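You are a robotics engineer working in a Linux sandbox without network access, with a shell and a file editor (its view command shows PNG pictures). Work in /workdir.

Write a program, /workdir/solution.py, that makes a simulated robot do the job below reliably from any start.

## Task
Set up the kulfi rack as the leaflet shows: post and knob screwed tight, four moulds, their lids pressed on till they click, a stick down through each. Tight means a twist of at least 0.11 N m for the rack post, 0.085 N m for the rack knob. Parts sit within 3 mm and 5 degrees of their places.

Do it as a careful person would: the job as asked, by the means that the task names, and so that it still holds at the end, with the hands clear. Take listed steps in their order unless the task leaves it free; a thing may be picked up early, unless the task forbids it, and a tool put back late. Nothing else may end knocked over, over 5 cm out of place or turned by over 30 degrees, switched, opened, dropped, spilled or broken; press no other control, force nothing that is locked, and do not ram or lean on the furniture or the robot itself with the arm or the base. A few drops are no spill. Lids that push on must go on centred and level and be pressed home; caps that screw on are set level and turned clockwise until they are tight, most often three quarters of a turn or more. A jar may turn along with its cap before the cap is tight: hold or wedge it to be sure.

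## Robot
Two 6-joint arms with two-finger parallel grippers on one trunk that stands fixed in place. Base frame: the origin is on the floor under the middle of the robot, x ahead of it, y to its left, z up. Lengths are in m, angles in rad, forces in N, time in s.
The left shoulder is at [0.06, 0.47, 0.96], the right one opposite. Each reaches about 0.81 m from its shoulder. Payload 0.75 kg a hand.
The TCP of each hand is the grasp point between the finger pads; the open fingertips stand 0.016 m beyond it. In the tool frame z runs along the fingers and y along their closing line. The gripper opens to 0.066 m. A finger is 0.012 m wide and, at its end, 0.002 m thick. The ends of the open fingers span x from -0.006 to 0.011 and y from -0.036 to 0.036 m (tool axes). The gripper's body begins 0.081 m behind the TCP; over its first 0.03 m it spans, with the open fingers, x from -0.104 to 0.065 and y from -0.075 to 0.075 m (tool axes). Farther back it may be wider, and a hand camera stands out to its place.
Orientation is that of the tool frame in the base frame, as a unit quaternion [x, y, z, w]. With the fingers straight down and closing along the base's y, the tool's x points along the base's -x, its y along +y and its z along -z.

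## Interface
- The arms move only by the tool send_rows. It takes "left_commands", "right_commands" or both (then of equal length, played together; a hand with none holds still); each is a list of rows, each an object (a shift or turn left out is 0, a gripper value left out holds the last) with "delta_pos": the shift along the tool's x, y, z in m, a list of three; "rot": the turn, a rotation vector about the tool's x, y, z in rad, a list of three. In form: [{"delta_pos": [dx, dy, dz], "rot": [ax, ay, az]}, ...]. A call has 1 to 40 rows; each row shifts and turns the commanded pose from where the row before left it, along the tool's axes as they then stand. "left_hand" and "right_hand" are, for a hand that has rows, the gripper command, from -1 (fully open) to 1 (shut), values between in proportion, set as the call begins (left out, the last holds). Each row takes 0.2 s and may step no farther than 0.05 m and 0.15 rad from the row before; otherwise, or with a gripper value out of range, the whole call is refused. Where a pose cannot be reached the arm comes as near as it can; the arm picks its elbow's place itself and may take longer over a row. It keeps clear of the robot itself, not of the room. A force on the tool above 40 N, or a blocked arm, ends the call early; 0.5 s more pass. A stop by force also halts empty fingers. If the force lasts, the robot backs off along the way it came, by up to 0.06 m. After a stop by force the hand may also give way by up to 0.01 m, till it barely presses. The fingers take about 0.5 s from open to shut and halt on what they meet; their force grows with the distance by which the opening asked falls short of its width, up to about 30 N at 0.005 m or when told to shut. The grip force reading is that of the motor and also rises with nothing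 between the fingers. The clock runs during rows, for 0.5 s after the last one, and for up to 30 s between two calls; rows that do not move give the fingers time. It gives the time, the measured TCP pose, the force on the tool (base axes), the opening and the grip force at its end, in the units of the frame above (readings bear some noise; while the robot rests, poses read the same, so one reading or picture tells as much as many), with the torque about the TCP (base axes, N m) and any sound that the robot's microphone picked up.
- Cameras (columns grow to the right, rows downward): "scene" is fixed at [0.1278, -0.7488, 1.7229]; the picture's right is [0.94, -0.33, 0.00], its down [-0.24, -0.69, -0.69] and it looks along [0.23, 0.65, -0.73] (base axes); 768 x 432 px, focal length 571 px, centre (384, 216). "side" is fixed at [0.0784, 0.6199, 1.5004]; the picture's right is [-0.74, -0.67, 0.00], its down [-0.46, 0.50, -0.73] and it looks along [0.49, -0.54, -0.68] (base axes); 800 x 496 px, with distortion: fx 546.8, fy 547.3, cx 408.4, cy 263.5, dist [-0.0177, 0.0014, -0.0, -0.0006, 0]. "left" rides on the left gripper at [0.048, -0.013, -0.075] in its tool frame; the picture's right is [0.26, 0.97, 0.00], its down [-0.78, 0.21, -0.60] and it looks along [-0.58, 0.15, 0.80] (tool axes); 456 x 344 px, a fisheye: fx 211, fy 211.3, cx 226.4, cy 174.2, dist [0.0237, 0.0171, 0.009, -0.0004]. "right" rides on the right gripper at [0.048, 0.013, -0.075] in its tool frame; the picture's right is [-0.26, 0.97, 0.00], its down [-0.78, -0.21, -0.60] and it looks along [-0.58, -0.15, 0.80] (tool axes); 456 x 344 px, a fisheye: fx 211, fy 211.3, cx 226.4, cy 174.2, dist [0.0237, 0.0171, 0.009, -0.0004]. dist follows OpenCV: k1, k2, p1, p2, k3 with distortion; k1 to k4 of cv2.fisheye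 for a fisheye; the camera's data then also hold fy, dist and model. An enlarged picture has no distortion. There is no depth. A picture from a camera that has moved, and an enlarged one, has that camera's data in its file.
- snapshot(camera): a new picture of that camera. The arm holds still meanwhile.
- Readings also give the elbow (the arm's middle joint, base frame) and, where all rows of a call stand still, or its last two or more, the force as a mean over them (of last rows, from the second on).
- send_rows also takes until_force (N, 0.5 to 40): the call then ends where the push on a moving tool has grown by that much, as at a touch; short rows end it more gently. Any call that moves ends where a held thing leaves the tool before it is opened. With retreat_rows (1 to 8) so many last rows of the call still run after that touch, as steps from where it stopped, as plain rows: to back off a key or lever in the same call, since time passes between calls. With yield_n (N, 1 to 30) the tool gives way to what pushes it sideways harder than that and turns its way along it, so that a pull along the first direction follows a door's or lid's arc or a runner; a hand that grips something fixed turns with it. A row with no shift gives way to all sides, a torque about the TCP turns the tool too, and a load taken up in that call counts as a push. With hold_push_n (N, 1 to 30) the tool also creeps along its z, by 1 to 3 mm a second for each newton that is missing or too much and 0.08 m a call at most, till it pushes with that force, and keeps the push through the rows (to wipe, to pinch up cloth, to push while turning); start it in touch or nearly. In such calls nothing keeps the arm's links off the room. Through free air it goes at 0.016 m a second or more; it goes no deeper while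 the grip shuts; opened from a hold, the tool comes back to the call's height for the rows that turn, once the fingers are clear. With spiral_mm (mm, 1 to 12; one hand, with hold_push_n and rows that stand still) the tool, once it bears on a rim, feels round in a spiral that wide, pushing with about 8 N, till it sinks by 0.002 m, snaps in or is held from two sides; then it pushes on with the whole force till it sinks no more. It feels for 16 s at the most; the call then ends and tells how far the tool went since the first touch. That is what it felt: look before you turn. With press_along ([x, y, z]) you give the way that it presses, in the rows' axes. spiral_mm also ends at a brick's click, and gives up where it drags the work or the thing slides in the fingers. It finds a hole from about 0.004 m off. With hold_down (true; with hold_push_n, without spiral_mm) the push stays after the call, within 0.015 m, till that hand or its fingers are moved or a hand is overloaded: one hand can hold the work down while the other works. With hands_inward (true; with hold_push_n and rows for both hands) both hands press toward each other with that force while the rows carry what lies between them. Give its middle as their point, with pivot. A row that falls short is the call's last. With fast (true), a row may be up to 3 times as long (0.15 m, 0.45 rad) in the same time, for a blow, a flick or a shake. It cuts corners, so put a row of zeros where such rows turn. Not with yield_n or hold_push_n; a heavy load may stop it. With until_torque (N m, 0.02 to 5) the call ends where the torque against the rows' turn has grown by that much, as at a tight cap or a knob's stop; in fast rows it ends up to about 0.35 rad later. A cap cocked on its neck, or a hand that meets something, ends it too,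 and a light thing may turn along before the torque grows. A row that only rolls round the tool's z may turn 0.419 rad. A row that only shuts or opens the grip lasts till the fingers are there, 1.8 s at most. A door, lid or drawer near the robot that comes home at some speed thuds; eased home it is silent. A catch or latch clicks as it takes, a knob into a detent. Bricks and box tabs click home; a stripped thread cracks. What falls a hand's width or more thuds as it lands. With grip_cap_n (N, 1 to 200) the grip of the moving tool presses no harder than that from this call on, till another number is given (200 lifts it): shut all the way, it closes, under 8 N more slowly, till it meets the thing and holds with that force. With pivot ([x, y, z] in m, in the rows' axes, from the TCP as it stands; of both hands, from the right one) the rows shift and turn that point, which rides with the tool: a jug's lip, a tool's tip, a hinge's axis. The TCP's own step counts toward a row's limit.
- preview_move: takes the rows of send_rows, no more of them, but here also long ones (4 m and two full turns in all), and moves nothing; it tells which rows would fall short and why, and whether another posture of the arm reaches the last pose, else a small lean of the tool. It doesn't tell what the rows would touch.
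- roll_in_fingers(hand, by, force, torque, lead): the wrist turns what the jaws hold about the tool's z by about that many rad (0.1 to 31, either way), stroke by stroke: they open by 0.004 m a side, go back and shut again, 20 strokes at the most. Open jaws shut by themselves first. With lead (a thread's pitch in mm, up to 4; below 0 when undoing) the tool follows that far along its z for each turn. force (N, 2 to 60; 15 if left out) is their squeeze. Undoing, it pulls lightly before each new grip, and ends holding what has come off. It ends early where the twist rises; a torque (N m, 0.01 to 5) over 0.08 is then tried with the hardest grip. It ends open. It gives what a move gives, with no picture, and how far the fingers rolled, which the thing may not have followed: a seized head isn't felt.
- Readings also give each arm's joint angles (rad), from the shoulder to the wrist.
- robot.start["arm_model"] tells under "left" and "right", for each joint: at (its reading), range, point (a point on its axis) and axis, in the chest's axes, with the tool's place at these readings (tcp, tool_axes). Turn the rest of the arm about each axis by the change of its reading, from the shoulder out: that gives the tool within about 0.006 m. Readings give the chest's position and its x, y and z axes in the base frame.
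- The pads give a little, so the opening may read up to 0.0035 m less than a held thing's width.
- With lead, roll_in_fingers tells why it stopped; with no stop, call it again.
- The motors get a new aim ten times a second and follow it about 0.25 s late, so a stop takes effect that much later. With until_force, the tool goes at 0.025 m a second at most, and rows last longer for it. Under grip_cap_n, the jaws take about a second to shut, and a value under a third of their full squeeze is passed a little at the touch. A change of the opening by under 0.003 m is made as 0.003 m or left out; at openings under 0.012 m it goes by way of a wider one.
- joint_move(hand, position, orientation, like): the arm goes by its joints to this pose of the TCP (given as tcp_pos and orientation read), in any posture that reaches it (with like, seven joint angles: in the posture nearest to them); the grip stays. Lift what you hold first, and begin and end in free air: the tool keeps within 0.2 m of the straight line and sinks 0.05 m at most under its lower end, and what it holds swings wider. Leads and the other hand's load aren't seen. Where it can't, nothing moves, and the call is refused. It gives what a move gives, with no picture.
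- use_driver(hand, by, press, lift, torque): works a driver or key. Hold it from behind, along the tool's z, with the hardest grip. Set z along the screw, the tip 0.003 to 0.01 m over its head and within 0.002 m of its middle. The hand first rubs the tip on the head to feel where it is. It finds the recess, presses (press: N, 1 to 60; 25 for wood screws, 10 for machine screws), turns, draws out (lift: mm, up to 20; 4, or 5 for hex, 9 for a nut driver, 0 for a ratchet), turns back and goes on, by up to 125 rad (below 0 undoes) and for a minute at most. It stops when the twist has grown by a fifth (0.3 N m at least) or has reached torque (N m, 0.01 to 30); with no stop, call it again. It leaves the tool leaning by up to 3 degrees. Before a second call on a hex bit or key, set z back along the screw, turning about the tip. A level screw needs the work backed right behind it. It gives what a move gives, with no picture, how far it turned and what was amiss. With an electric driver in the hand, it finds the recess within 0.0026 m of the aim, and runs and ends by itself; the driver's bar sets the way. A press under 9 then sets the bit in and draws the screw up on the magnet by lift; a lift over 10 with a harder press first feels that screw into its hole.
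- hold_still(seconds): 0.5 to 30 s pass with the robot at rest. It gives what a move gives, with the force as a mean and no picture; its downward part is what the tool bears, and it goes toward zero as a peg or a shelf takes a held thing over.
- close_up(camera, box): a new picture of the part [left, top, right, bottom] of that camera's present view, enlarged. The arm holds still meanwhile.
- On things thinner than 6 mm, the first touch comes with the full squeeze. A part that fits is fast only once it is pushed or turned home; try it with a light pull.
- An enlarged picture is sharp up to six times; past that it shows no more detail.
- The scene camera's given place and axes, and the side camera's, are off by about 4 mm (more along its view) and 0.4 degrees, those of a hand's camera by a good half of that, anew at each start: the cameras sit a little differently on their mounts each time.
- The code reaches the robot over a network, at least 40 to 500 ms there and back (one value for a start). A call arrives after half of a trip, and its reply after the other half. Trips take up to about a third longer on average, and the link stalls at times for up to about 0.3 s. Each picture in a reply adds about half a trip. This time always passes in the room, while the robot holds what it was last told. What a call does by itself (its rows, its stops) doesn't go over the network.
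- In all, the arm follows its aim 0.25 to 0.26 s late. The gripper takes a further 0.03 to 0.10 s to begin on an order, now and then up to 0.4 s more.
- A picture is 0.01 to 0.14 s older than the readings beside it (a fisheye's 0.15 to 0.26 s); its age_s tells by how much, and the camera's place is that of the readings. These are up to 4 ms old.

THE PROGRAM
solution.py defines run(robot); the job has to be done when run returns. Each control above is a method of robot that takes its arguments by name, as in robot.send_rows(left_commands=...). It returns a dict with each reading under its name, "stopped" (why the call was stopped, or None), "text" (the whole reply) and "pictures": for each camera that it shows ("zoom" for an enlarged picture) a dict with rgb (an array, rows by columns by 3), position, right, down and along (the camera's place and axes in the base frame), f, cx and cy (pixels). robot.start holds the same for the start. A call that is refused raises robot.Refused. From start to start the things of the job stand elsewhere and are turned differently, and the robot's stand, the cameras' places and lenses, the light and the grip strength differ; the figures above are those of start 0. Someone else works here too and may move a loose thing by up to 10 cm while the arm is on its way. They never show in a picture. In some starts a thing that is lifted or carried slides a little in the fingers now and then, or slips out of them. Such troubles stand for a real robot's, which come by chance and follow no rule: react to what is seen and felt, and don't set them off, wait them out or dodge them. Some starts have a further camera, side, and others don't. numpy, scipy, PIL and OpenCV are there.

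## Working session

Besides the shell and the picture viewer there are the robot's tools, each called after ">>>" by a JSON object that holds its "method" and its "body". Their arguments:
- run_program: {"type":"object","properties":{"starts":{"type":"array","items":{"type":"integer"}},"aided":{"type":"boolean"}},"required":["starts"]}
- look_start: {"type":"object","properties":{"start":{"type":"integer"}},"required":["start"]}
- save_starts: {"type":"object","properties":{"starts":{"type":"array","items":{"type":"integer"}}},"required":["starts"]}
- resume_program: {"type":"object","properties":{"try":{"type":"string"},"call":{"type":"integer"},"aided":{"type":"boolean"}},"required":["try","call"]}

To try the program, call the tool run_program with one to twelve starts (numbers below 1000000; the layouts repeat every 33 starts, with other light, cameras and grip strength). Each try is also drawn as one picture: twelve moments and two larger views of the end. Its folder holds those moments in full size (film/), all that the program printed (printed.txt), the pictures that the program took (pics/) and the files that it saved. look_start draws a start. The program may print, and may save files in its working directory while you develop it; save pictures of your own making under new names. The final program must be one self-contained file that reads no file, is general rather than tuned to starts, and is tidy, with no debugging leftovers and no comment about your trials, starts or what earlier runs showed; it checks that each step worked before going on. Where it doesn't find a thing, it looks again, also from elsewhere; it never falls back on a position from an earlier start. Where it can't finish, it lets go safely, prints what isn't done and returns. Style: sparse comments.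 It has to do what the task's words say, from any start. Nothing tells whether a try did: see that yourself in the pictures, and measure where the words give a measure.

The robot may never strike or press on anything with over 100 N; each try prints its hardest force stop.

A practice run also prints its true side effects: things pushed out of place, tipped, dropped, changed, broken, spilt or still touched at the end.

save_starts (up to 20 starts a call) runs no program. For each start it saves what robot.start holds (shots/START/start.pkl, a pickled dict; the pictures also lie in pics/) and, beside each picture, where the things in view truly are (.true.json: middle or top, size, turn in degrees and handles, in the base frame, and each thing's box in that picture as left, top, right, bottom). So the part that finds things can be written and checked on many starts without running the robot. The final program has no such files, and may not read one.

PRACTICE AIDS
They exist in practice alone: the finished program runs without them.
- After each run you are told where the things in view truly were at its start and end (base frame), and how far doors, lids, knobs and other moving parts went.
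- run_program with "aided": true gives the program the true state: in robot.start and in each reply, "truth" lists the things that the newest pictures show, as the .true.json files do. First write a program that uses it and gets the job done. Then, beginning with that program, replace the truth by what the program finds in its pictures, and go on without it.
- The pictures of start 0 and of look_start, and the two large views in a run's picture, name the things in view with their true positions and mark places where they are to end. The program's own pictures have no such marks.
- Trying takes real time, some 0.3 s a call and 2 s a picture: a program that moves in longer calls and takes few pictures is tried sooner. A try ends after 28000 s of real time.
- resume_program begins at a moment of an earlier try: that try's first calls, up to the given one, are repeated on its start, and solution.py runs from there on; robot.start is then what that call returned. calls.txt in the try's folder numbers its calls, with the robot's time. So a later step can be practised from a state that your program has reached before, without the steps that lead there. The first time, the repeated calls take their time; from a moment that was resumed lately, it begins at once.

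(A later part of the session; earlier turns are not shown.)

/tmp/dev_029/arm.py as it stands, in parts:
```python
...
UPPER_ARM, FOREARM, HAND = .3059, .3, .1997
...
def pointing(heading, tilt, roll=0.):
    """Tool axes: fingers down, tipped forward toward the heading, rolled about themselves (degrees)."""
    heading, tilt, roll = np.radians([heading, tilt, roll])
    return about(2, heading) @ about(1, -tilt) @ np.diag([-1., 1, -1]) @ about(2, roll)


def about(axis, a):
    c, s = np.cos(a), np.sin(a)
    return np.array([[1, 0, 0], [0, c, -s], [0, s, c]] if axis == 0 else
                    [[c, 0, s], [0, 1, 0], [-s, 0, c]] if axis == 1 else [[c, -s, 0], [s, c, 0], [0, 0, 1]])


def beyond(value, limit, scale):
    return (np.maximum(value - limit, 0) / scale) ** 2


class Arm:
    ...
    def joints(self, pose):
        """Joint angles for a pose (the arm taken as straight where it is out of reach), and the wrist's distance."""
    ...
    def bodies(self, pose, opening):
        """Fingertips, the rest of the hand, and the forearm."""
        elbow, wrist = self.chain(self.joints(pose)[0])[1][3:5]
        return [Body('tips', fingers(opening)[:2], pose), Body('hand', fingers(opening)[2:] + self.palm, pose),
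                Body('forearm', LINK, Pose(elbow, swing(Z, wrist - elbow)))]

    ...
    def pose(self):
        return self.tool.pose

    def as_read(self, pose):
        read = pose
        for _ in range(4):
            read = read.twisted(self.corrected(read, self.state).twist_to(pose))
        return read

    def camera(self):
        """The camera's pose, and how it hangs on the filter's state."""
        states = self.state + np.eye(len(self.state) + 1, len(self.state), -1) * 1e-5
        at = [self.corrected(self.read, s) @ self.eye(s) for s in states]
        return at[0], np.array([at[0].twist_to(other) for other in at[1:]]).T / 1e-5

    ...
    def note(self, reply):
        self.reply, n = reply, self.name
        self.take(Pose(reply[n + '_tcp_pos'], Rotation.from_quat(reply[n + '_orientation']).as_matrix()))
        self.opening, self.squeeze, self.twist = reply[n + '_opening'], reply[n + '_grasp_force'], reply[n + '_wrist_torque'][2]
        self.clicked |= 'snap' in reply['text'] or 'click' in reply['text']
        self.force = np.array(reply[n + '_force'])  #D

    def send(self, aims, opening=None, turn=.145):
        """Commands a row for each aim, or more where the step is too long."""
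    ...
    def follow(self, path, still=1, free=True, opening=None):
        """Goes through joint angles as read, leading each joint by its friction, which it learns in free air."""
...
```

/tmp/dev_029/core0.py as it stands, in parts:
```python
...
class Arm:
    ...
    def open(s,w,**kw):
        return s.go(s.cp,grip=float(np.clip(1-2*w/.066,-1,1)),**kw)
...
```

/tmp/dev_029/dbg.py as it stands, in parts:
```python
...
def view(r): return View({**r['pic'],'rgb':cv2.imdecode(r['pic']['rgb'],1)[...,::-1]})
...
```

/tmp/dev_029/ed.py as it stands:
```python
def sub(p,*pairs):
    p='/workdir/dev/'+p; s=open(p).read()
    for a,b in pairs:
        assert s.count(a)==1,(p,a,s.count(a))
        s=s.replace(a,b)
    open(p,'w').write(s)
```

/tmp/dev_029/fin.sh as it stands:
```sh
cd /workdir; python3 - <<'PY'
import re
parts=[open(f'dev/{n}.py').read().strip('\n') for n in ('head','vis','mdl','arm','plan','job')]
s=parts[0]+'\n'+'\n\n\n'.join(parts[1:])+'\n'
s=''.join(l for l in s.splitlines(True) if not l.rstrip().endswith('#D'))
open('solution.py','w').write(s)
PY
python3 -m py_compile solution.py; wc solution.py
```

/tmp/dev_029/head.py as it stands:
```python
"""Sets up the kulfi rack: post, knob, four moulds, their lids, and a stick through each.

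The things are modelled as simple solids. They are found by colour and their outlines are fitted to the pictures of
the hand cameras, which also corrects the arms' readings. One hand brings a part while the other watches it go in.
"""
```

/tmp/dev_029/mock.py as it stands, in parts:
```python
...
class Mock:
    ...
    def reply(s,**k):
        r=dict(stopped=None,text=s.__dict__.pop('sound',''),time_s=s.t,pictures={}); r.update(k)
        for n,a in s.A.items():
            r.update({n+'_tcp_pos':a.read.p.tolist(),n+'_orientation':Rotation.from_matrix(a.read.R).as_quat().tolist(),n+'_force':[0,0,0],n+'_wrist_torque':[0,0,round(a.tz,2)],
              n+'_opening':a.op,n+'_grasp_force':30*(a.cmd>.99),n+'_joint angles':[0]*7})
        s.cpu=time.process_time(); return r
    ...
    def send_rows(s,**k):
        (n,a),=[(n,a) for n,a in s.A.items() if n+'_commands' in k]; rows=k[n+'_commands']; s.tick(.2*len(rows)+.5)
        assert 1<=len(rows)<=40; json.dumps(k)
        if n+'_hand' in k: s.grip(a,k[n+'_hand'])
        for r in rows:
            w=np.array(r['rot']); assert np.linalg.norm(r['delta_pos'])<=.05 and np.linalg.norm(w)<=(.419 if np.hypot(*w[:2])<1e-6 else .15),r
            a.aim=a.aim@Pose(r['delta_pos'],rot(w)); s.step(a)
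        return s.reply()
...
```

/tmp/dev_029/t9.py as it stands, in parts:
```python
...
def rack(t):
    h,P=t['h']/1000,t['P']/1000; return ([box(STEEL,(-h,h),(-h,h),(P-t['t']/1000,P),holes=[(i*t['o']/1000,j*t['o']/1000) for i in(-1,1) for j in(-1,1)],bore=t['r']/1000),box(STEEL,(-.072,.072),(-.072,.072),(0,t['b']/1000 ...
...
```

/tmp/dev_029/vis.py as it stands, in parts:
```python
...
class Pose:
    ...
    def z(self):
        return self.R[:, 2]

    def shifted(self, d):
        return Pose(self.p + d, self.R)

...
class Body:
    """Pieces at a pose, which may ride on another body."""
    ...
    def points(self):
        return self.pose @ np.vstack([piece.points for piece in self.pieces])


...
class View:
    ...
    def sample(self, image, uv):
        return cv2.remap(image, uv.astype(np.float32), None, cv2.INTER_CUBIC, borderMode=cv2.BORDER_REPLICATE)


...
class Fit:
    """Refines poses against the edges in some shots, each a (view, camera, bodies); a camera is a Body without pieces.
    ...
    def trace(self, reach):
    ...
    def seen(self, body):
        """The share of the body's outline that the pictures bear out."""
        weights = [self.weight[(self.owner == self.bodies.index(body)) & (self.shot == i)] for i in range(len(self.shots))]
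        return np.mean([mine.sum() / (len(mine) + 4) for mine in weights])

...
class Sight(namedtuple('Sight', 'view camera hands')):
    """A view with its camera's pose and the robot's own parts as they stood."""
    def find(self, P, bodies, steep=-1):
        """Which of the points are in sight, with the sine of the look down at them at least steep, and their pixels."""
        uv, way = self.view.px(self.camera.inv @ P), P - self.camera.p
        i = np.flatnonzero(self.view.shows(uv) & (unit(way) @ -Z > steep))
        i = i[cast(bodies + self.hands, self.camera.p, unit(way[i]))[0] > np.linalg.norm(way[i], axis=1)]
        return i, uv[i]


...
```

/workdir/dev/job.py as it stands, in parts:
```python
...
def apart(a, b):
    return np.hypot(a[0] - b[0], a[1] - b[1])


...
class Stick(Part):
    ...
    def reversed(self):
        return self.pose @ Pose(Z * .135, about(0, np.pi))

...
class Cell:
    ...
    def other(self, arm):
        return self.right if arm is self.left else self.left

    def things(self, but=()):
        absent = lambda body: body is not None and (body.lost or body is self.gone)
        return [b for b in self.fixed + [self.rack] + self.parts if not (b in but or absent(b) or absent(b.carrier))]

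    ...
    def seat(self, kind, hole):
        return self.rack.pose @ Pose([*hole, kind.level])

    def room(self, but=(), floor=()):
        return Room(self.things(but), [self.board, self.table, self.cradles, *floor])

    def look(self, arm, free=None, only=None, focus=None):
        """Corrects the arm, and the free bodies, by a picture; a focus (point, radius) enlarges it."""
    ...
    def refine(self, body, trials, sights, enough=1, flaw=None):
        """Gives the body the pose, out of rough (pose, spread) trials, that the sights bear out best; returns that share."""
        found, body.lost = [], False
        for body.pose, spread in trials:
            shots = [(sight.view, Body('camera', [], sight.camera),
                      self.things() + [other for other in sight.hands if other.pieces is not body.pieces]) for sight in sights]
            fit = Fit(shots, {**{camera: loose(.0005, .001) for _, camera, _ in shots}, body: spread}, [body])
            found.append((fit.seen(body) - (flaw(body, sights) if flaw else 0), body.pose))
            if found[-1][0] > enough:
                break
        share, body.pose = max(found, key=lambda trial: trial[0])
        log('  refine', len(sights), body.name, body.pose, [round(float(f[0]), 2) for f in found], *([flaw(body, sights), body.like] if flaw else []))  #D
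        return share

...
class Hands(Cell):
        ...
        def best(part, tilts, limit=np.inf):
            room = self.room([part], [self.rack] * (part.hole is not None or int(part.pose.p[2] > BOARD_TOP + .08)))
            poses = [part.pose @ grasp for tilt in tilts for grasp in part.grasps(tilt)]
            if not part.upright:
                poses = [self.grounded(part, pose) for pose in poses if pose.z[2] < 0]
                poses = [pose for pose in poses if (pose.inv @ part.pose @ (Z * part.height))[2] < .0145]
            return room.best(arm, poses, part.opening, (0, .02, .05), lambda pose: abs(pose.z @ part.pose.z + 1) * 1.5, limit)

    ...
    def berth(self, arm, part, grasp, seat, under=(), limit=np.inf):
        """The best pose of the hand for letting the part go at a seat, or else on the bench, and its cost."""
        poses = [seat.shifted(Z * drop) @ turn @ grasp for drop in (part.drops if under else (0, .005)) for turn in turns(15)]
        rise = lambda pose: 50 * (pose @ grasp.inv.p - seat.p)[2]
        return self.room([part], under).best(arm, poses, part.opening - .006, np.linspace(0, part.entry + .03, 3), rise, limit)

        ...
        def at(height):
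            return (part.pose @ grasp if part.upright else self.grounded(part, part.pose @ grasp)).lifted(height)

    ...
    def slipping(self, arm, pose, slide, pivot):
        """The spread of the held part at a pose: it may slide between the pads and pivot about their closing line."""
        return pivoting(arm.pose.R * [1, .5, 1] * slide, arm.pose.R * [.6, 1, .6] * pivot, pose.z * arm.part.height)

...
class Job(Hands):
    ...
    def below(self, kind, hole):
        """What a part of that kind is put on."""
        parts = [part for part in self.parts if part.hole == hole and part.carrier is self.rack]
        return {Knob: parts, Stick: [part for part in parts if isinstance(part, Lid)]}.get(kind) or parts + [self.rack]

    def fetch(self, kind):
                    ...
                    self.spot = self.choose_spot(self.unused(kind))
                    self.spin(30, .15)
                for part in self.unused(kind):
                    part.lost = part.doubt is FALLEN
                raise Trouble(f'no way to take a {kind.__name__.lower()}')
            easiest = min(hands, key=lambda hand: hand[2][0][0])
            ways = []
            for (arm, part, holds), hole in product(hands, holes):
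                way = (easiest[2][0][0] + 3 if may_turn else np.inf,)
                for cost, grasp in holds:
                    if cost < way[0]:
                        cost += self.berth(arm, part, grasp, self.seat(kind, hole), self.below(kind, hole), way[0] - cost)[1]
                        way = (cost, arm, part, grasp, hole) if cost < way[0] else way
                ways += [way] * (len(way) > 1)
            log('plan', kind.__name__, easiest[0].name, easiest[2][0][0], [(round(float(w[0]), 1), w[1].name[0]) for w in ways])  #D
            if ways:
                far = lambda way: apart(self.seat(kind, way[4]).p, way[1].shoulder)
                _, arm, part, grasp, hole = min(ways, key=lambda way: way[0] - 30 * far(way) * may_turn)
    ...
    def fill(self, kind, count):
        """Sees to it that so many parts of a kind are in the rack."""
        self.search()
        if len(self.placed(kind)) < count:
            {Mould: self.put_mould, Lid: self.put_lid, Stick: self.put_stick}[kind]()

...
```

```bash
cd /workdir; sh dev/fin.sh; python3 dev/lint.py | tail -8; awk 'length>120{print FILENAME":"FNR": "length": "$0}' dev/head.py dev/vis.py dev/mdl.py dev/arm.py dev/plan.py dev/job.py | grep -v '#D$' | sed 's/^dev\///' | cut -c1-175
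```

```text
  1990  12739 102379 solution.py
unused ['_', '__matmul__']
undefined []
edges 155 {'eye'}
long [(525, 132), (852, 136), (1080, 136), (1168, 134), (1269, 133), (1401, 133), (1407, 131), (1422, 131), (1704, 136)]
n>120 52
vis.py:335: 121:         rgb, tint = (sum(view.sample(image, grid + s * side) for s in (-1, 0, 1)) / 3 for image in (view.rgb, view.tint))
vis.py:340: 122:         self.place = self.offsets + self.STEP * .5 * peak * (after - before) / (np.abs(before + after - 2 * slope) + 1e-6)
vis.py:423: 123:         weights = [self.weight[(self.owner == self.bodies.index(body)) & (self.shot == i)] for i in range(len(self.shots))]
vis.py:449: 123:         self.sights, self.bodies, self.cell, self.origin, self.steep, self.layers = sights, bodies, cell, origin, steep, {}
vis.py:475: 122:             gap = np.min([piece.gap(body.pose.inv @ (P + Z * height)) for piece in body.pieces], 0).reshape(2 * n + 1, -1)
mdl.py:27: 126: BACKDROP = [Hull(OTHER, [(x, y, z) for x, z in ((.222, -.012), (.365, .255), (.42, .255), (.42, -.012)) for y in (-.13, .5)]),
mdl.py:34: 132:     return Hull(BLACK, [(x / 1000, side * (y + out) / 1000, z / 1000) for z, x0, x1, *ys in sections for x in (x0, x1) for y in ys])
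arm.py:50: 126:         lean = np.arctan2(np.hypot(d[0], d[1]), d[2]) - np.arctan2(FOREARM * np.sin(bend), UPPER_ARM + FOREARM * np.cos(bend))
arm.py:58: 124:         for a, axis, length in zip(q - [0, np.pi / 2, 0, 0, 0, 0], (2, 1, 1, 0, 1, 0), (0, UPPER_ARM, 0, FOREARM, 0, HAND)):
arm.py:66: 125:         """What a pose costs for being near the arm's limits, or near one where it has failed; infinite beyond the limits."""
arm.py:82: 122:         weights = [(.8, (points[1] + points[2]) / 2), (.7, (points[2] + 2 * points[4]) / 3), (.75, tool @ [-.02, 0, -.1])]
arm.py:133: 128:         self.opening, self.squeeze, self.twist = reply[n + '_opening'], reply[n + '_grasp_force'], reply[n + '_wrist_torque'][2]
arm.py:182: 127:                 self.note(self.robot.send_rows(**{self.name + '_commands': [{'delta_pos': (.02 * Z @ self.read.R).tolist()}]}))
arm.py:240: 121:         """Sets the grip, goes in by press and turns the wrist alone, sinking for each radian; returns the angle made."""
arm.py:243: 126:         self.send(aims + [aims[-1] @ Pose(Z * sink * a, about(2, a)) for a in np.linspace(0, angle, n + 1)[1:]], opening, .41)
plan.py:43: 125:     ways = [(first - a * lift, last - b * lift) for a, b in ((0, 0), (.08, .08), (0, .16), (.16, 0), (.16, .16), (.28, .28))]
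plan.py:50: 136:         ways.append((first - a * lift, np.clip(middle, [-2, -.9, .3, -2.7, .25, -2.8], [2, 1.3, 2.5, 2.7, 2.05, 2.8]), last - b * lift))
job.py:87: 126:         """A trial (pose, spread) with that pose's height and turn, in which an eye sees the part's middle where it is now."""
job.py:121: 124:         return self.tilts if not self.overturned else (135, -140, 155, -160) if self.pose.z[2] < -.7 else (120, 90, 60, -90)
job.py:214: 121:         traced = only or [self.board, self.blocks, self.rack] + [b for b in self.parts if b.carrier in (None, self.rack)]
job.py:215: 136:         fit = Fit([(view, camera, self.things() + hands)], {camera: np.linalg.cholesky(H @ arm.cov @ H.T), **free}, traced + list(free))
job.py:233: 121:         """Travels through free air, sending the other arm home if it is in the way there or at the poses that follow."""
job.py:241: 126:         errors = np.linspace(arm.angles - arm.joints(arm.pose)[0], arm.joints(arm.as_read(goal))[0] - path[-1], len(path) + 1)
job.py:258: 124:         """Places the arm where it sees the points and is clear of the bodies in keep, and looks; tells whether it could."""
job.py:277: 125:         """Gives the body the pose, out of rough (pose, spread) trials, that the sights bear out best; returns that share."""
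job.py:281: 127:                       self.things() + [other for other in sight.hands if other.pieces is not body.pieces]) for sight in sights]
job.py:293: 125:             sights = [Sight(view, view.read, []) for view in (View(pictures[n]) for n in ('scene', 'side') if n in pictures)]
job.py:295: 123:             score, rough = chart.best(self.board, [Pose(R=about(2, a)) for a in np.arange(-.3, .31, .03)], [0], rim=.03)[0]
job.py:308: 134:         """Groups of trials for a lost part, each with the doubt that it leaves: in its store, on the bench or the rack, at a seat."""
job.py:344: 128:         return max(sights, key=lambda sight: len(sight.find(P, self.things([body]))[0]) / np.linalg.norm(sight.camera.p - P[0]))
job.py:370: 123:             nearest = lambda pose: max((pose @ turn for turn in turns(90)), key=lambda pose: np.trace(pose.R @ before.R.T))
job.py:397: 126:         if isinstance(part, Stick) and not part.upright and apart(part.reversed().p, before.p) < apart(part.pose.p, before.p):
job.py:404: 123:                 if isinstance(part, (Mould, Stick)) and part.pose.p[2] < seat.p[2] + .003 and part.pose.z[2] > np.cos(.12):
job.py:411: 133:         places = [(.02, -.3), (0, .3), (.1, -.1), (.1, .15), (.14, -.3), (-.12, -.05), (.14, .33), (-.1, -.35), (-.1, .35), (.17, 0)]
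job.py:478: 128:         over = (pose @ [(x, y * (part.opening / 2 + .002), .016) for x in (-.0014, .0084) for y in (-1, 1)])[:, 2].min() - floor
job.py:489: 126:             return room.best(arm, poses, part.opening, (0, .02, .05), lambda pose: abs(pose.z @ part.pose.z + 1) * 1.5, limit)
job.py:501: 126:         poses = [seat.shifted(Z * drop) @ turn @ grasp for drop in (part.drops if under else (0, .005)) for turn in turns(15)]
job.py:503: 127:         return self.room([part], under).best(arm, poses, part.opening - .006, np.linspace(0, part.entry + .03, 3), rise, limit)
job.py:546: 133:         """Finds the held part, which may have slid and pivoted by so much or more; given a point, the other hand looks there too."""
job.py:552: 131:             poses = [arm.pose @ Pose(grip, about(1, a)) @ Pose(-grip) @ before for a in sorted(np.arange(-1.5, 1.6, .25), key=abs)]
job.py:553: 121:             share = self.refine(part, [(pose, self.slipping(arm, pose, .004, .12)) for pose in poses], [self.sight], .62)
job.py:567: 131:         """Finds the held part near a point with the other hand's camera, searching wider if it isn't where it is thought to be."""
job.py:572: 126:             if self.refine(part, [(part.pose, self.slipping(arm, part.pose, .003, .04))], [self.sight]) > fit.seen(part) + .1:
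job.py:625: 129:         """Brings the held part's foot just over the mouth of a seat; returns that mouth, and again if the other hand sees it."""
job.py:735: 122:             return (beyond(apart(spot, self.right.shoulder), .47, .03) + beyond(apart(spot, self.left.shoulder), .63, .05)
job.py:849: 124:         """The best few places on the board for putting a part aside, as (cost, pose); lying, its foot is toward the arm."""
job.py:856: 136:         ways = [(0, 0)] * (not part.leans[0]) + [(part.leans[0] or part.leans[1], skew) for skew in (-50, 0, 50)] * (part.name != 'lid')
job.py:882: 126:         grasps = [turn @ Pose([-.038, 0, PLATE + .006], pointing(0, tilt)) for turn in turns(90) for tilt in range(0, 50, 10)]
job.py:912: 121:         """Takes a part of that kind in hand, after turning the rack if need be; returns the arm and the hole to fill."""
job.py:935: 125:                         cost += self.berth(arm, part, grasp, self.seat(kind, hole), self.below(kind, hole), way[0] - cost)[1]
job.py:978: 130:         """Lets the held part go at its seat, or that far above it, and looks whether it sits there; if not, it counts as lost."""
job.py:983: 126:         fit = self.look(self.other(arm) if watched else arm, free, focus=(seat() @ (part.foot + Z * (part.entry + .01)), .06))
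```

```bash
cd /workdir; cat > /tmp/e3.py <<'EOF'
exec(open('/workdir/dev/ed.py').read())
sub('vis.py',
('''        rgb, tint = (sum(view.sample(image, grid + s * side) for s in (-1, 0, 1)) / 3 for image in (view.rgb, view.tint))
''','''        rgb, tint = (sum(view.sample(image, grid + s * side) for s in (-1, 0, 1)) / 3
                     for image in (view.rgb, view.tint))
'''),
('''        self.place = self.offsets + self.STEP * .5 * peak * (after - before) / (np.abs(before + after - 2 * slope) + 1e-6)
''','''        bend = np.abs(before + after - 2 * slope) + 1e-6
        self.place = self.offsets + self.STEP * .5 * peak * (after - before) / bend
'''),
('''        weights = [self.weight[(self.owner == self.bodies.index(body)) & (self.shot == i)] for i in range(len(self.shots))]
        return np.mean([mine.sum() / (len(mine) + 4) for mine in weights])
''','''        own = self.owner == self.bodies.index(body)
        weights = [self.weight[own & (self.shot == i)] for i in range(len(self.shots))]
        return np.mean([mine.sum() / (len(mine) + 4) for mine in weights])
'''),
('''        self.sights, self.bodies, self.cell, self.origin, self.steep, self.layers = sights, bodies, cell, origin, steep, {}
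''','''        self.sights, self.bodies, self.layers = sights, bodies, {}
        self.cell, self.origin, self.steep = cell, origin, steep
'''),
('''            gap = np.min([piece.gap(body.pose.inv @ (P + Z * height)) for piece in body.pieces], 0).reshape(2 * n + 1, -1)
''','''            Q = body.pose.inv @ (P + Z * height)
            gap = np.min([piece.gap(Q) for piece in body.pieces], 0).reshape(2 * n + 1, -1)
'''))
sub('mdl.py',
('''(.42, -.012)) for y in (-.13, .5)]),
''','''(.42, -.012))
                         for y in (-.13, .5)]),
'''),
('''z / 1000) for z, x0, x1, *ys in sections for x in (x0, x1) for y in ys])
''','''z / 1000)
                        for z, x0, x1, *ys in sections for x in (x0, x1) for y in ys])
'''))
sub('arm.py',
('''        lean = np.arctan2(np.hypot(d[0], d[1]), d[2]) - np.arctan2(FOREARM * np.sin(bend), UPPER_ARM + FOREARM * np.cos(bend))
''','''        lean = (np.arctan2(np.hypot(d[0], d[1]), d[2])
                - np.arctan2(FOREARM * np.sin(bend), UPPER_ARM + FOREARM * np.cos(bend)))
'''),
('''        for a, axis, length in zip(q - [0, np.pi / 2, 0, 0, 0, 0], (2, 1, 1, 0, 1, 0), (0, UPPER_ARM, 0, FOREARM, 0, HAND)):
''','''        lengths = 0, UPPER_ARM, 0, FOREARM, 0, HAND
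        for a, axis, length in zip(q - [0, np.pi / 2, 0, 0, 0, 0], (2, 1, 1, 0, 1, 0), lengths):
'''),
('''"""What a pose costs for being near the arm's limits, or near one where it has failed; infinite beyond the limits."""''',
 '''"""What a pose costs for being near the arm's limits, or near one where it has failed."""'''),
('''(points[2] + 2 * points[4]) / 3), (.75, tool @ [-.02, 0, -.1])]''','''(points[2] + 2 * points[4]) / 3),
                   (.75, tool @ [-.02, 0, -.1])]'''),
('''        self.opening, self.squeeze, self.twist = reply[n + '_opening'], reply[n + '_grasp_force'], reply[n + '_wrist_torque'][2]
''','''        self.opening, self.squeeze = reply[n + '_opening'], reply[n + '_grasp_force']
        self.twist = reply[n + '_wrist_torque'][2]
'''),
('''                self.note(self.robot.send_rows(**{self.name + '_commands': [{'delta_pos': (.02 * Z @ self.read.R).tolist()}]}))
''','''                rise = {'delta_pos': (.02 * Z @ self.read.R).tolist()}
                self.note(self.robot.send_rows(**{self.name + '_commands': [rise]}))
'''),
('''"""Sets the grip, goes in by press and turns the wrist alone, sinking for each radian; returns the angle made."""''',
 '''"""Sets the grip, goes in by press and turns the wrist alone, sinking per radian; returns the angle made."""'''),
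('''        self.send(aims + [aims[-1] @ Pose(Z * sink * a, about(2, a)) for a in np.linspace(0, angle, n + 1)[1:]], opening, .41)
''','''        aims += [aims[-1] @ Pose(Z * sink * a, about(2, a)) for a in np.linspace(0, angle, n + 1)[1:]]
        self.send(aims, opening, .41)
'''))
sub('plan.py',
('''    ways = [(first - a * lift, last - b * lift) for a, b in ((0, 0), (.08, .08), (0, .16), (.16, 0), (.16, .16), (.28, .28))]
''','''    ways = [(first - a * lift, last - b * lift)
            for a, b in ((0, 0), (.08, .08), (0, .16), (.16, 0), (.16, .16), (.28, .28))]
'''),
('''        ways.append((first - a * lift, np.clip(middle, [-2, -.9, .3, -2.7, .25, -2.8], [2, 1.3, 2.5, 2.7, 2.05, 2.8]), last - b * lift))
''','''        middle = np.clip(middle, [-2, -.9, .3, -2.7, .25, -2.8], [2, 1.3, 2.5, 2.7, 2.05, 2.8])
        ways.append((first - a * lift, middle, last - b * lift))
'''))
sub('job.py',
('''"""A trial (pose, spread) with that pose's height and turn, in which an eye sees the part's middle where it is now."""''',
 '''"""A trial (pose, spread) at that pose's height and turn, in line with the part's middle as an eye sees it."""'''),
('''        return self.tilts if not self.overturned else (135, -140, 155, -160) if self.pose.z[2] < -.7 else (120, 90, 60, -90)
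''','''        if not self.overturned:
            return self.tilts
        return (135, -140, 155, -160) if self.pose.z[2] < -.7 else (120, 90, 60, -90)
'''),
('''        traced = only or [self.board, self.blocks, self.rack] + [b for b in self.parts if b.carrier in (None, self.rack)]
        fit = Fit([(view, camera, self.things() + hands)], {camera: np.linalg.cholesky(H @ arm.cov @ H.T), **free}, traced + list(free))
''','''        resting = [part for part in self.parts if part.carrier in (None, self.rack)]
        traced = (only or [self.board, self.blocks, self.rack] + resting) + list(free)
        spreads = {camera: np.linalg.cholesky(H @ arm.cov @ H.T), **free}
        fit = Fit([(view, camera, self.things() + hands)], spreads, traced)
'''),
('''"""Travels through free air, sending the other arm home if it is in the way there or at the poses that follow."""''',
 '''"""Travels through free air, sending the other arm home if it is in the way, there or at the poses then."""'''),
('''        errors = np.linspace(arm.angles - arm.joints(arm.pose)[0], arm.joints(arm.as_read(goal))[0] - path[-1], len(path) + 1)
        arm.clear = 0
        arm.follow(path + errors[1:], still=2, opening=opening)
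''','''        errors = arm.angles - arm.joints(arm.pose)[0], arm.joints(arm.as_read(goal))[0] - path[-1]
        arm.clear = 0
        arm.follow(path + np.linspace(*errors, len(path) + 1)[1:], still=2, opening=opening)
'''),
('''"""Places the arm where it sees the points and is clear of the bodies in keep, and looks; tells whether it could."""''',
 '''"""Looks at the points from a place that is clear of the bodies in keep; tells whether it could."""'''),
('''"""Gives the body the pose, out of rough (pose, spread) trials, that the sights bear out best; returns that share."""''',
 '''"""Fits the body to the sights from rough (pose, spread) trials; keeps the best and returns its share."""'''),
('''            shots = [(sight.view, Body('camera', [], sight.camera),
                      self.things() + [other for other in sight.hands if other.pieces is not body.pieces]) for sight in sights]
''','''            shots = [(sight.view, Body('camera', [], sight.camera),
                      self.things() + [other for other in sight.hands if other.pieces is not body.pieces])
                     for sight in sights]
'''),
('''            sights = [Sight(view, view.read, []) for view in (View(pictures[n]) for n in ('scene', 'side') if n in pictures)]
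''','''            views = [View(pictures[name]) for name in ('scene', 'side') if name in pictures]
            sights = [Sight(view, view.read, []) for view in views]
'''),
('''            score, rough = chart.best(self.board, [Pose(R=about(2, a)) for a in np.arange(-.3, .31, .03)], [0], rim=.03)[0]
''','''            rests = [Pose(R=about(2, a)) for a in np.arange(-.3, .31, .03)]
            score, rough = chart.best(self.board, rests, [0], rim=.03)[0]
'''),
('''"""Groups of trials for a lost part, each with the doubt that it leaves: in its store, on the bench or the rack, at a seat."""''',
 '''"""Groups of (trials, doubt left) for a lost part: at a seat, in its store, on the bench or on the rack."""'''),
('''        return max(sights, key=lambda sight: len(sight.find(P, self.things([body]))[0]) / np.linalg.norm(sight.camera.p - P[0]))
''','''        shown = lambda sight: len(sight.find(P, self.things([body]))[0])
        return max(sights, key=lambda sight: shown(sight) / np.linalg.norm(sight.camera.p - P[0]))
'''),
('''            nearest = lambda pose: max((pose @ turn for turn in turns(90)), key=lambda pose: np.trace(pose.R @ before.R.T))
''','''            nearest = lambda pose: max((pose @ turn for turn in turns(90)), key=lambda at: np.trace(at.R @ before.R.T))
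'''),
('''        if isinstance(part, Stick) and not part.upright and apart(part.reversed().p, before.p) < apart(part.pose.p, before.p):
            part.pose = part.reversed()
''','''        if isinstance(part, Stick) and not part.upright:
            part.pose = min(part.pose, part.reversed(), key=lambda pose: apart(pose.p, before.p))
'''),
('''                if isinstance(part, (Mould, Stick)) and part.pose.p[2] < seat.p[2] + .003 and part.pose.z[2] > np.cos(.12):
''','''                home = part.pose.p[2] < seat.p[2] + .003 and part.pose.z[2] > np.cos(.12)
                if home and isinstance(part, (Mould, Stick)):
'''),
('''(.14, -.3), (-.12, -.05), (.14, .33),''','''(.14, -.3),
                  (-.12, -.05), (.14, .33),'''),
('''        over = (pose @ [(x, y * (part.opening / 2 + .002), .016) for x in (-.0014, .0084) for y in (-1, 1)])[:, 2].min() - floor
''','''        tips = pose @ [(x, y * (part.opening / 2 + .002), .016) for x in (-.0014, .0084) for y in (-1, 1)]
        over = tips[:, 2].min() - floor
'''),
('''            return room.best(arm, poses, part.opening, (0, .02, .05), lambda pose: abs(pose.z @ part.pose.z + 1) * 1.5, limit)
''','''            aslant = lambda pose: abs(pose.z @ part.pose.z + 1) * 1.5
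            return room.best(arm, poses, part.opening, (0, .02, .05), aslant, limit)
'''),
('''        poses = [seat.shifted(Z * drop) @ turn @ grasp for drop in (part.drops if under else (0, .005)) for turn in turns(15)]
''','''        drops, lifts = part.drops if under else (0, .005), np.linspace(0, part.entry + .03, 3)
        poses = [seat.shifted(Z * drop) @ turn @ grasp for drop in drops for turn in turns(15)]
'''),
('part.opening - .006, np.linspace(0, part.entry + .03, 3), rise, limit)','part.opening - .006, lifts, rise, limit)'),
('''"""Finds the held part, which may have slid and pivoted by so much or more; given a point, the other hand looks there too."""''',
 '''"""Finds the held part, which may have slid and pivoted; given a point, the other hand looks there too."""'''),
('''            poses = [arm.pose @ Pose(grip, about(1, a)) @ Pose(-grip) @ before for a in sorted(np.arange(-1.5, 1.6, .25), key=abs)]
            share = self.refine(part, [(pose, self.slipping(arm, pose, .004, .12)) for pose in poses], [self.sight], .62)
''','''            poses = [arm.pose @ Pose(grip, about(1, a)) @ Pose(-grip) @ before
                     for a in sorted(np.arange(-1.5, 1.6, .25), key=abs)]
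            trials = [(pose, self.slipping(arm, pose, .004, .12)) for pose in poses]
            share = self.refine(part, trials, [self.sight], .62)
'''),
('''"""Finds the held part near a point with the other hand's camera, searching wider if it isn't where it is thought to be."""''',
 '''"""Finds the held part near a point with the other hand's camera, searching wider if need be."""'''),
('''            if self.refine(part, [(part.pose, self.slipping(arm, part.pose, .003, .04))], [self.sight]) > fit.seen(part) + .1:
''','''            share = self.refine(part, [(part.pose, self.slipping(arm, part.pose, .003, .04))], [self.sight])
            if share > fit.seen(part) + .1:
'''),
('''"""Brings the held part's foot just over the mouth of a seat; returns that mouth, and again if the other hand sees it."""''',
 '''"""Brings the held part's foot just over a seat; returns its mouth, and the point the other hand watches."""'''),
('''            return (beyond(apart(spot, self.right.shoulder), .47, .03) + beyond(apart(spot, self.left.shoulder), .63, .05)
''','''            return (beyond(apart(spot, self.right.shoulder), .47, .03)
                    + beyond(apart(spot, self.left.shoulder), .63, .05)
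'''),
('''"""The best few places on the board for putting a part aside, as (cost, pose); lying, its foot is toward the arm."""''',
 '''"""The best places on the board to put a part aside, as (cost, pose); lying, its foot is toward the arm."""'''),
('''        ways = [(0, 0)] * (not part.leans[0]) + [(part.leans[0] or part.leans[1], skew) for skew in (-50, 0, 50)] * (part.name != 'lid')
''','''        ways = [(0, 0)] * (not part.leans[0])
        ways += [(part.leans[0] or part.leans[1], skew) for skew in (-50, 0, 50)] * (part.name != 'lid')
'''),
('''pointing(0, tilt)) for turn in turns(90) for tilt in range(0, 50, 10)]
''','''pointing(0, tilt))
                  for turn in turns(90) for tilt in range(0, 50, 10)]
'''),
('''"""Takes a part of that kind in hand, after turning the rack if need be; returns the arm and the hole to fill."""''',
 '''"""Takes a part of that kind in hand, turning the rack first if need be; returns the arm and the hole."""'''),
('''                        cost += self.berth(arm, part, grasp, self.seat(kind, hole), self.below(kind, hole), way[0] - cost)[1]
''','''                        cost += self.berth(arm, part, grasp, seat, under, way[0] - cost)[1]
'''),
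('''                way = (easiest[2][0][0] + 3 if may_turn else np.inf,)
''','''                seat, under = self.seat(kind, hole), self.below(kind, hole)
                way = (easiest[2][0][0] + 3 if may_turn else np.inf,)
'''),
('''"""Lets the held part go at its seat, or that far above it, and looks whether it sits there; if not, it counts as lost."""''',
 '''"""Lets the held part go at its seat, or that far above it, and looks whether it sits there."""'''),
('''        fit = self.look(self.other(arm) if watched else arm, free, focus=(seat() @ (part.foot + Z * (part.entry + .01)), .06))
''','''        focus = seat() @ (part.foot + Z * (part.entry + .01)), .06
        fit = self.look(self.other(arm) if watched else arm, free, focus=focus)
'''))
EOF
python3 /tmp/e3.py; sh dev/fin.sh; python3 dev/lint.py | tail -5; awk 'length>120{print FNR": "length": "$0}' solution.py; sed -n 1,62p solution.py
```

```text
  2026  12765 102969 solution.py
unused ['_', '__matmul__']
undefined []
edges 155 {'eye'}
long []
n>120 0
"""Sets up the kulfi rack: post, knob, four moulds, their lids, and a stick through each.

The things are modelled as simple solids. They are found by colour and their outlines are fitted to the pictures of
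the hand cameras, which also corrects the arms' readings. One hand brings a part while the other watches it go in.
"""
from collections import namedtuple
from contextlib import contextmanager
from functools import lru_cache, partial
from itertools import product

import numpy as np
import cv2
from scipy.ndimage import gaussian_filter1d, maximum_filter1d
from scipy.spatial import ConvexHull
from scipy.spatial.transform import Rotation

X, Y, Z = np.eye(3)


def unit(v):
    v = np.asarray(v, float)
    return v / (np.linalg.norm(v, axis=-1, keepdims=True) + 1e-12)


def rot(v):
    return Rotation.from_rotvec(v).as_matrix()


def rotvec(R):
    return Rotation.from_matrix(R).as_rotvec()


def swing(a, b):
    """The shortest turn that takes direction a to direction b."""
    n = np.cross(unit(a), unit(b))
    return rot(unit(n) * np.arctan2(np.linalg.norm(n), unit(a) @ unit(b)))


class Trouble(Exception):
    pass


class Pose:
    def __init__(self, p=(0, 0, 0), R=np.eye(3)):
        self.p, self.R = np.array(p, float), np.array(R, float)

    def __matmul__(self, other):
        if isinstance(other, Pose):
            return Pose(self @ other.p, self.R @ other.R)
        return np.asarray(other, float) @ self.R.T + self.p

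    @property
    def inv(self):
        return Pose(-self.p @ self.R, self.R.T)

    @property
    def z(self):
        return self.R[:, 2]

    def shifted(self, d):
        return Pose(self.p + d, self.R)
```

```bash
cd /workdir; cat dev/mockall.sh; sh dev/mockall.sh 3 9 2>&1 | tail -20
```

```text
export OMP_NUM_THREADS=1 OPENBLAS_NUM_THREADS=1; cp /workdir/solution.py /tmp/sol_mock.py; mkdir -p /tmp/mock
echo "$@" | tr ' ' '\n' | xargs -P2 -I{} sh -c 'timeout 1200 python3 /workdir/dev/mock.py {} > /tmp/mock/{}.out 2>&1'
```

```bash
cd /workdir; tail -n 8 /tmp/mock/3.out /tmp/mock/9.out
```

```text
==> /tmp/mock/3.out <==
post: tight at 0.25 N m
knob: tight at 0.25 N m
stick 2: the stick did not go in
The kulfi rack is set up.
MOCK 3 placed 14 t 1130 cpu 58 pics 0 hits 0

==> /tmp/mock/9.out <==
post: tight at 0.25 N m
knob: tight at 0.25 N m
The kulfi rack is set up.
MOCK 9 placed 13 t 1169 cpu 62 pics 0 hits 0
```

```bash
cd /workdir; cp -r dev /tmp/dev_030; cp solution.py /tmp/solution_030.py
```

```text
(no output)
```

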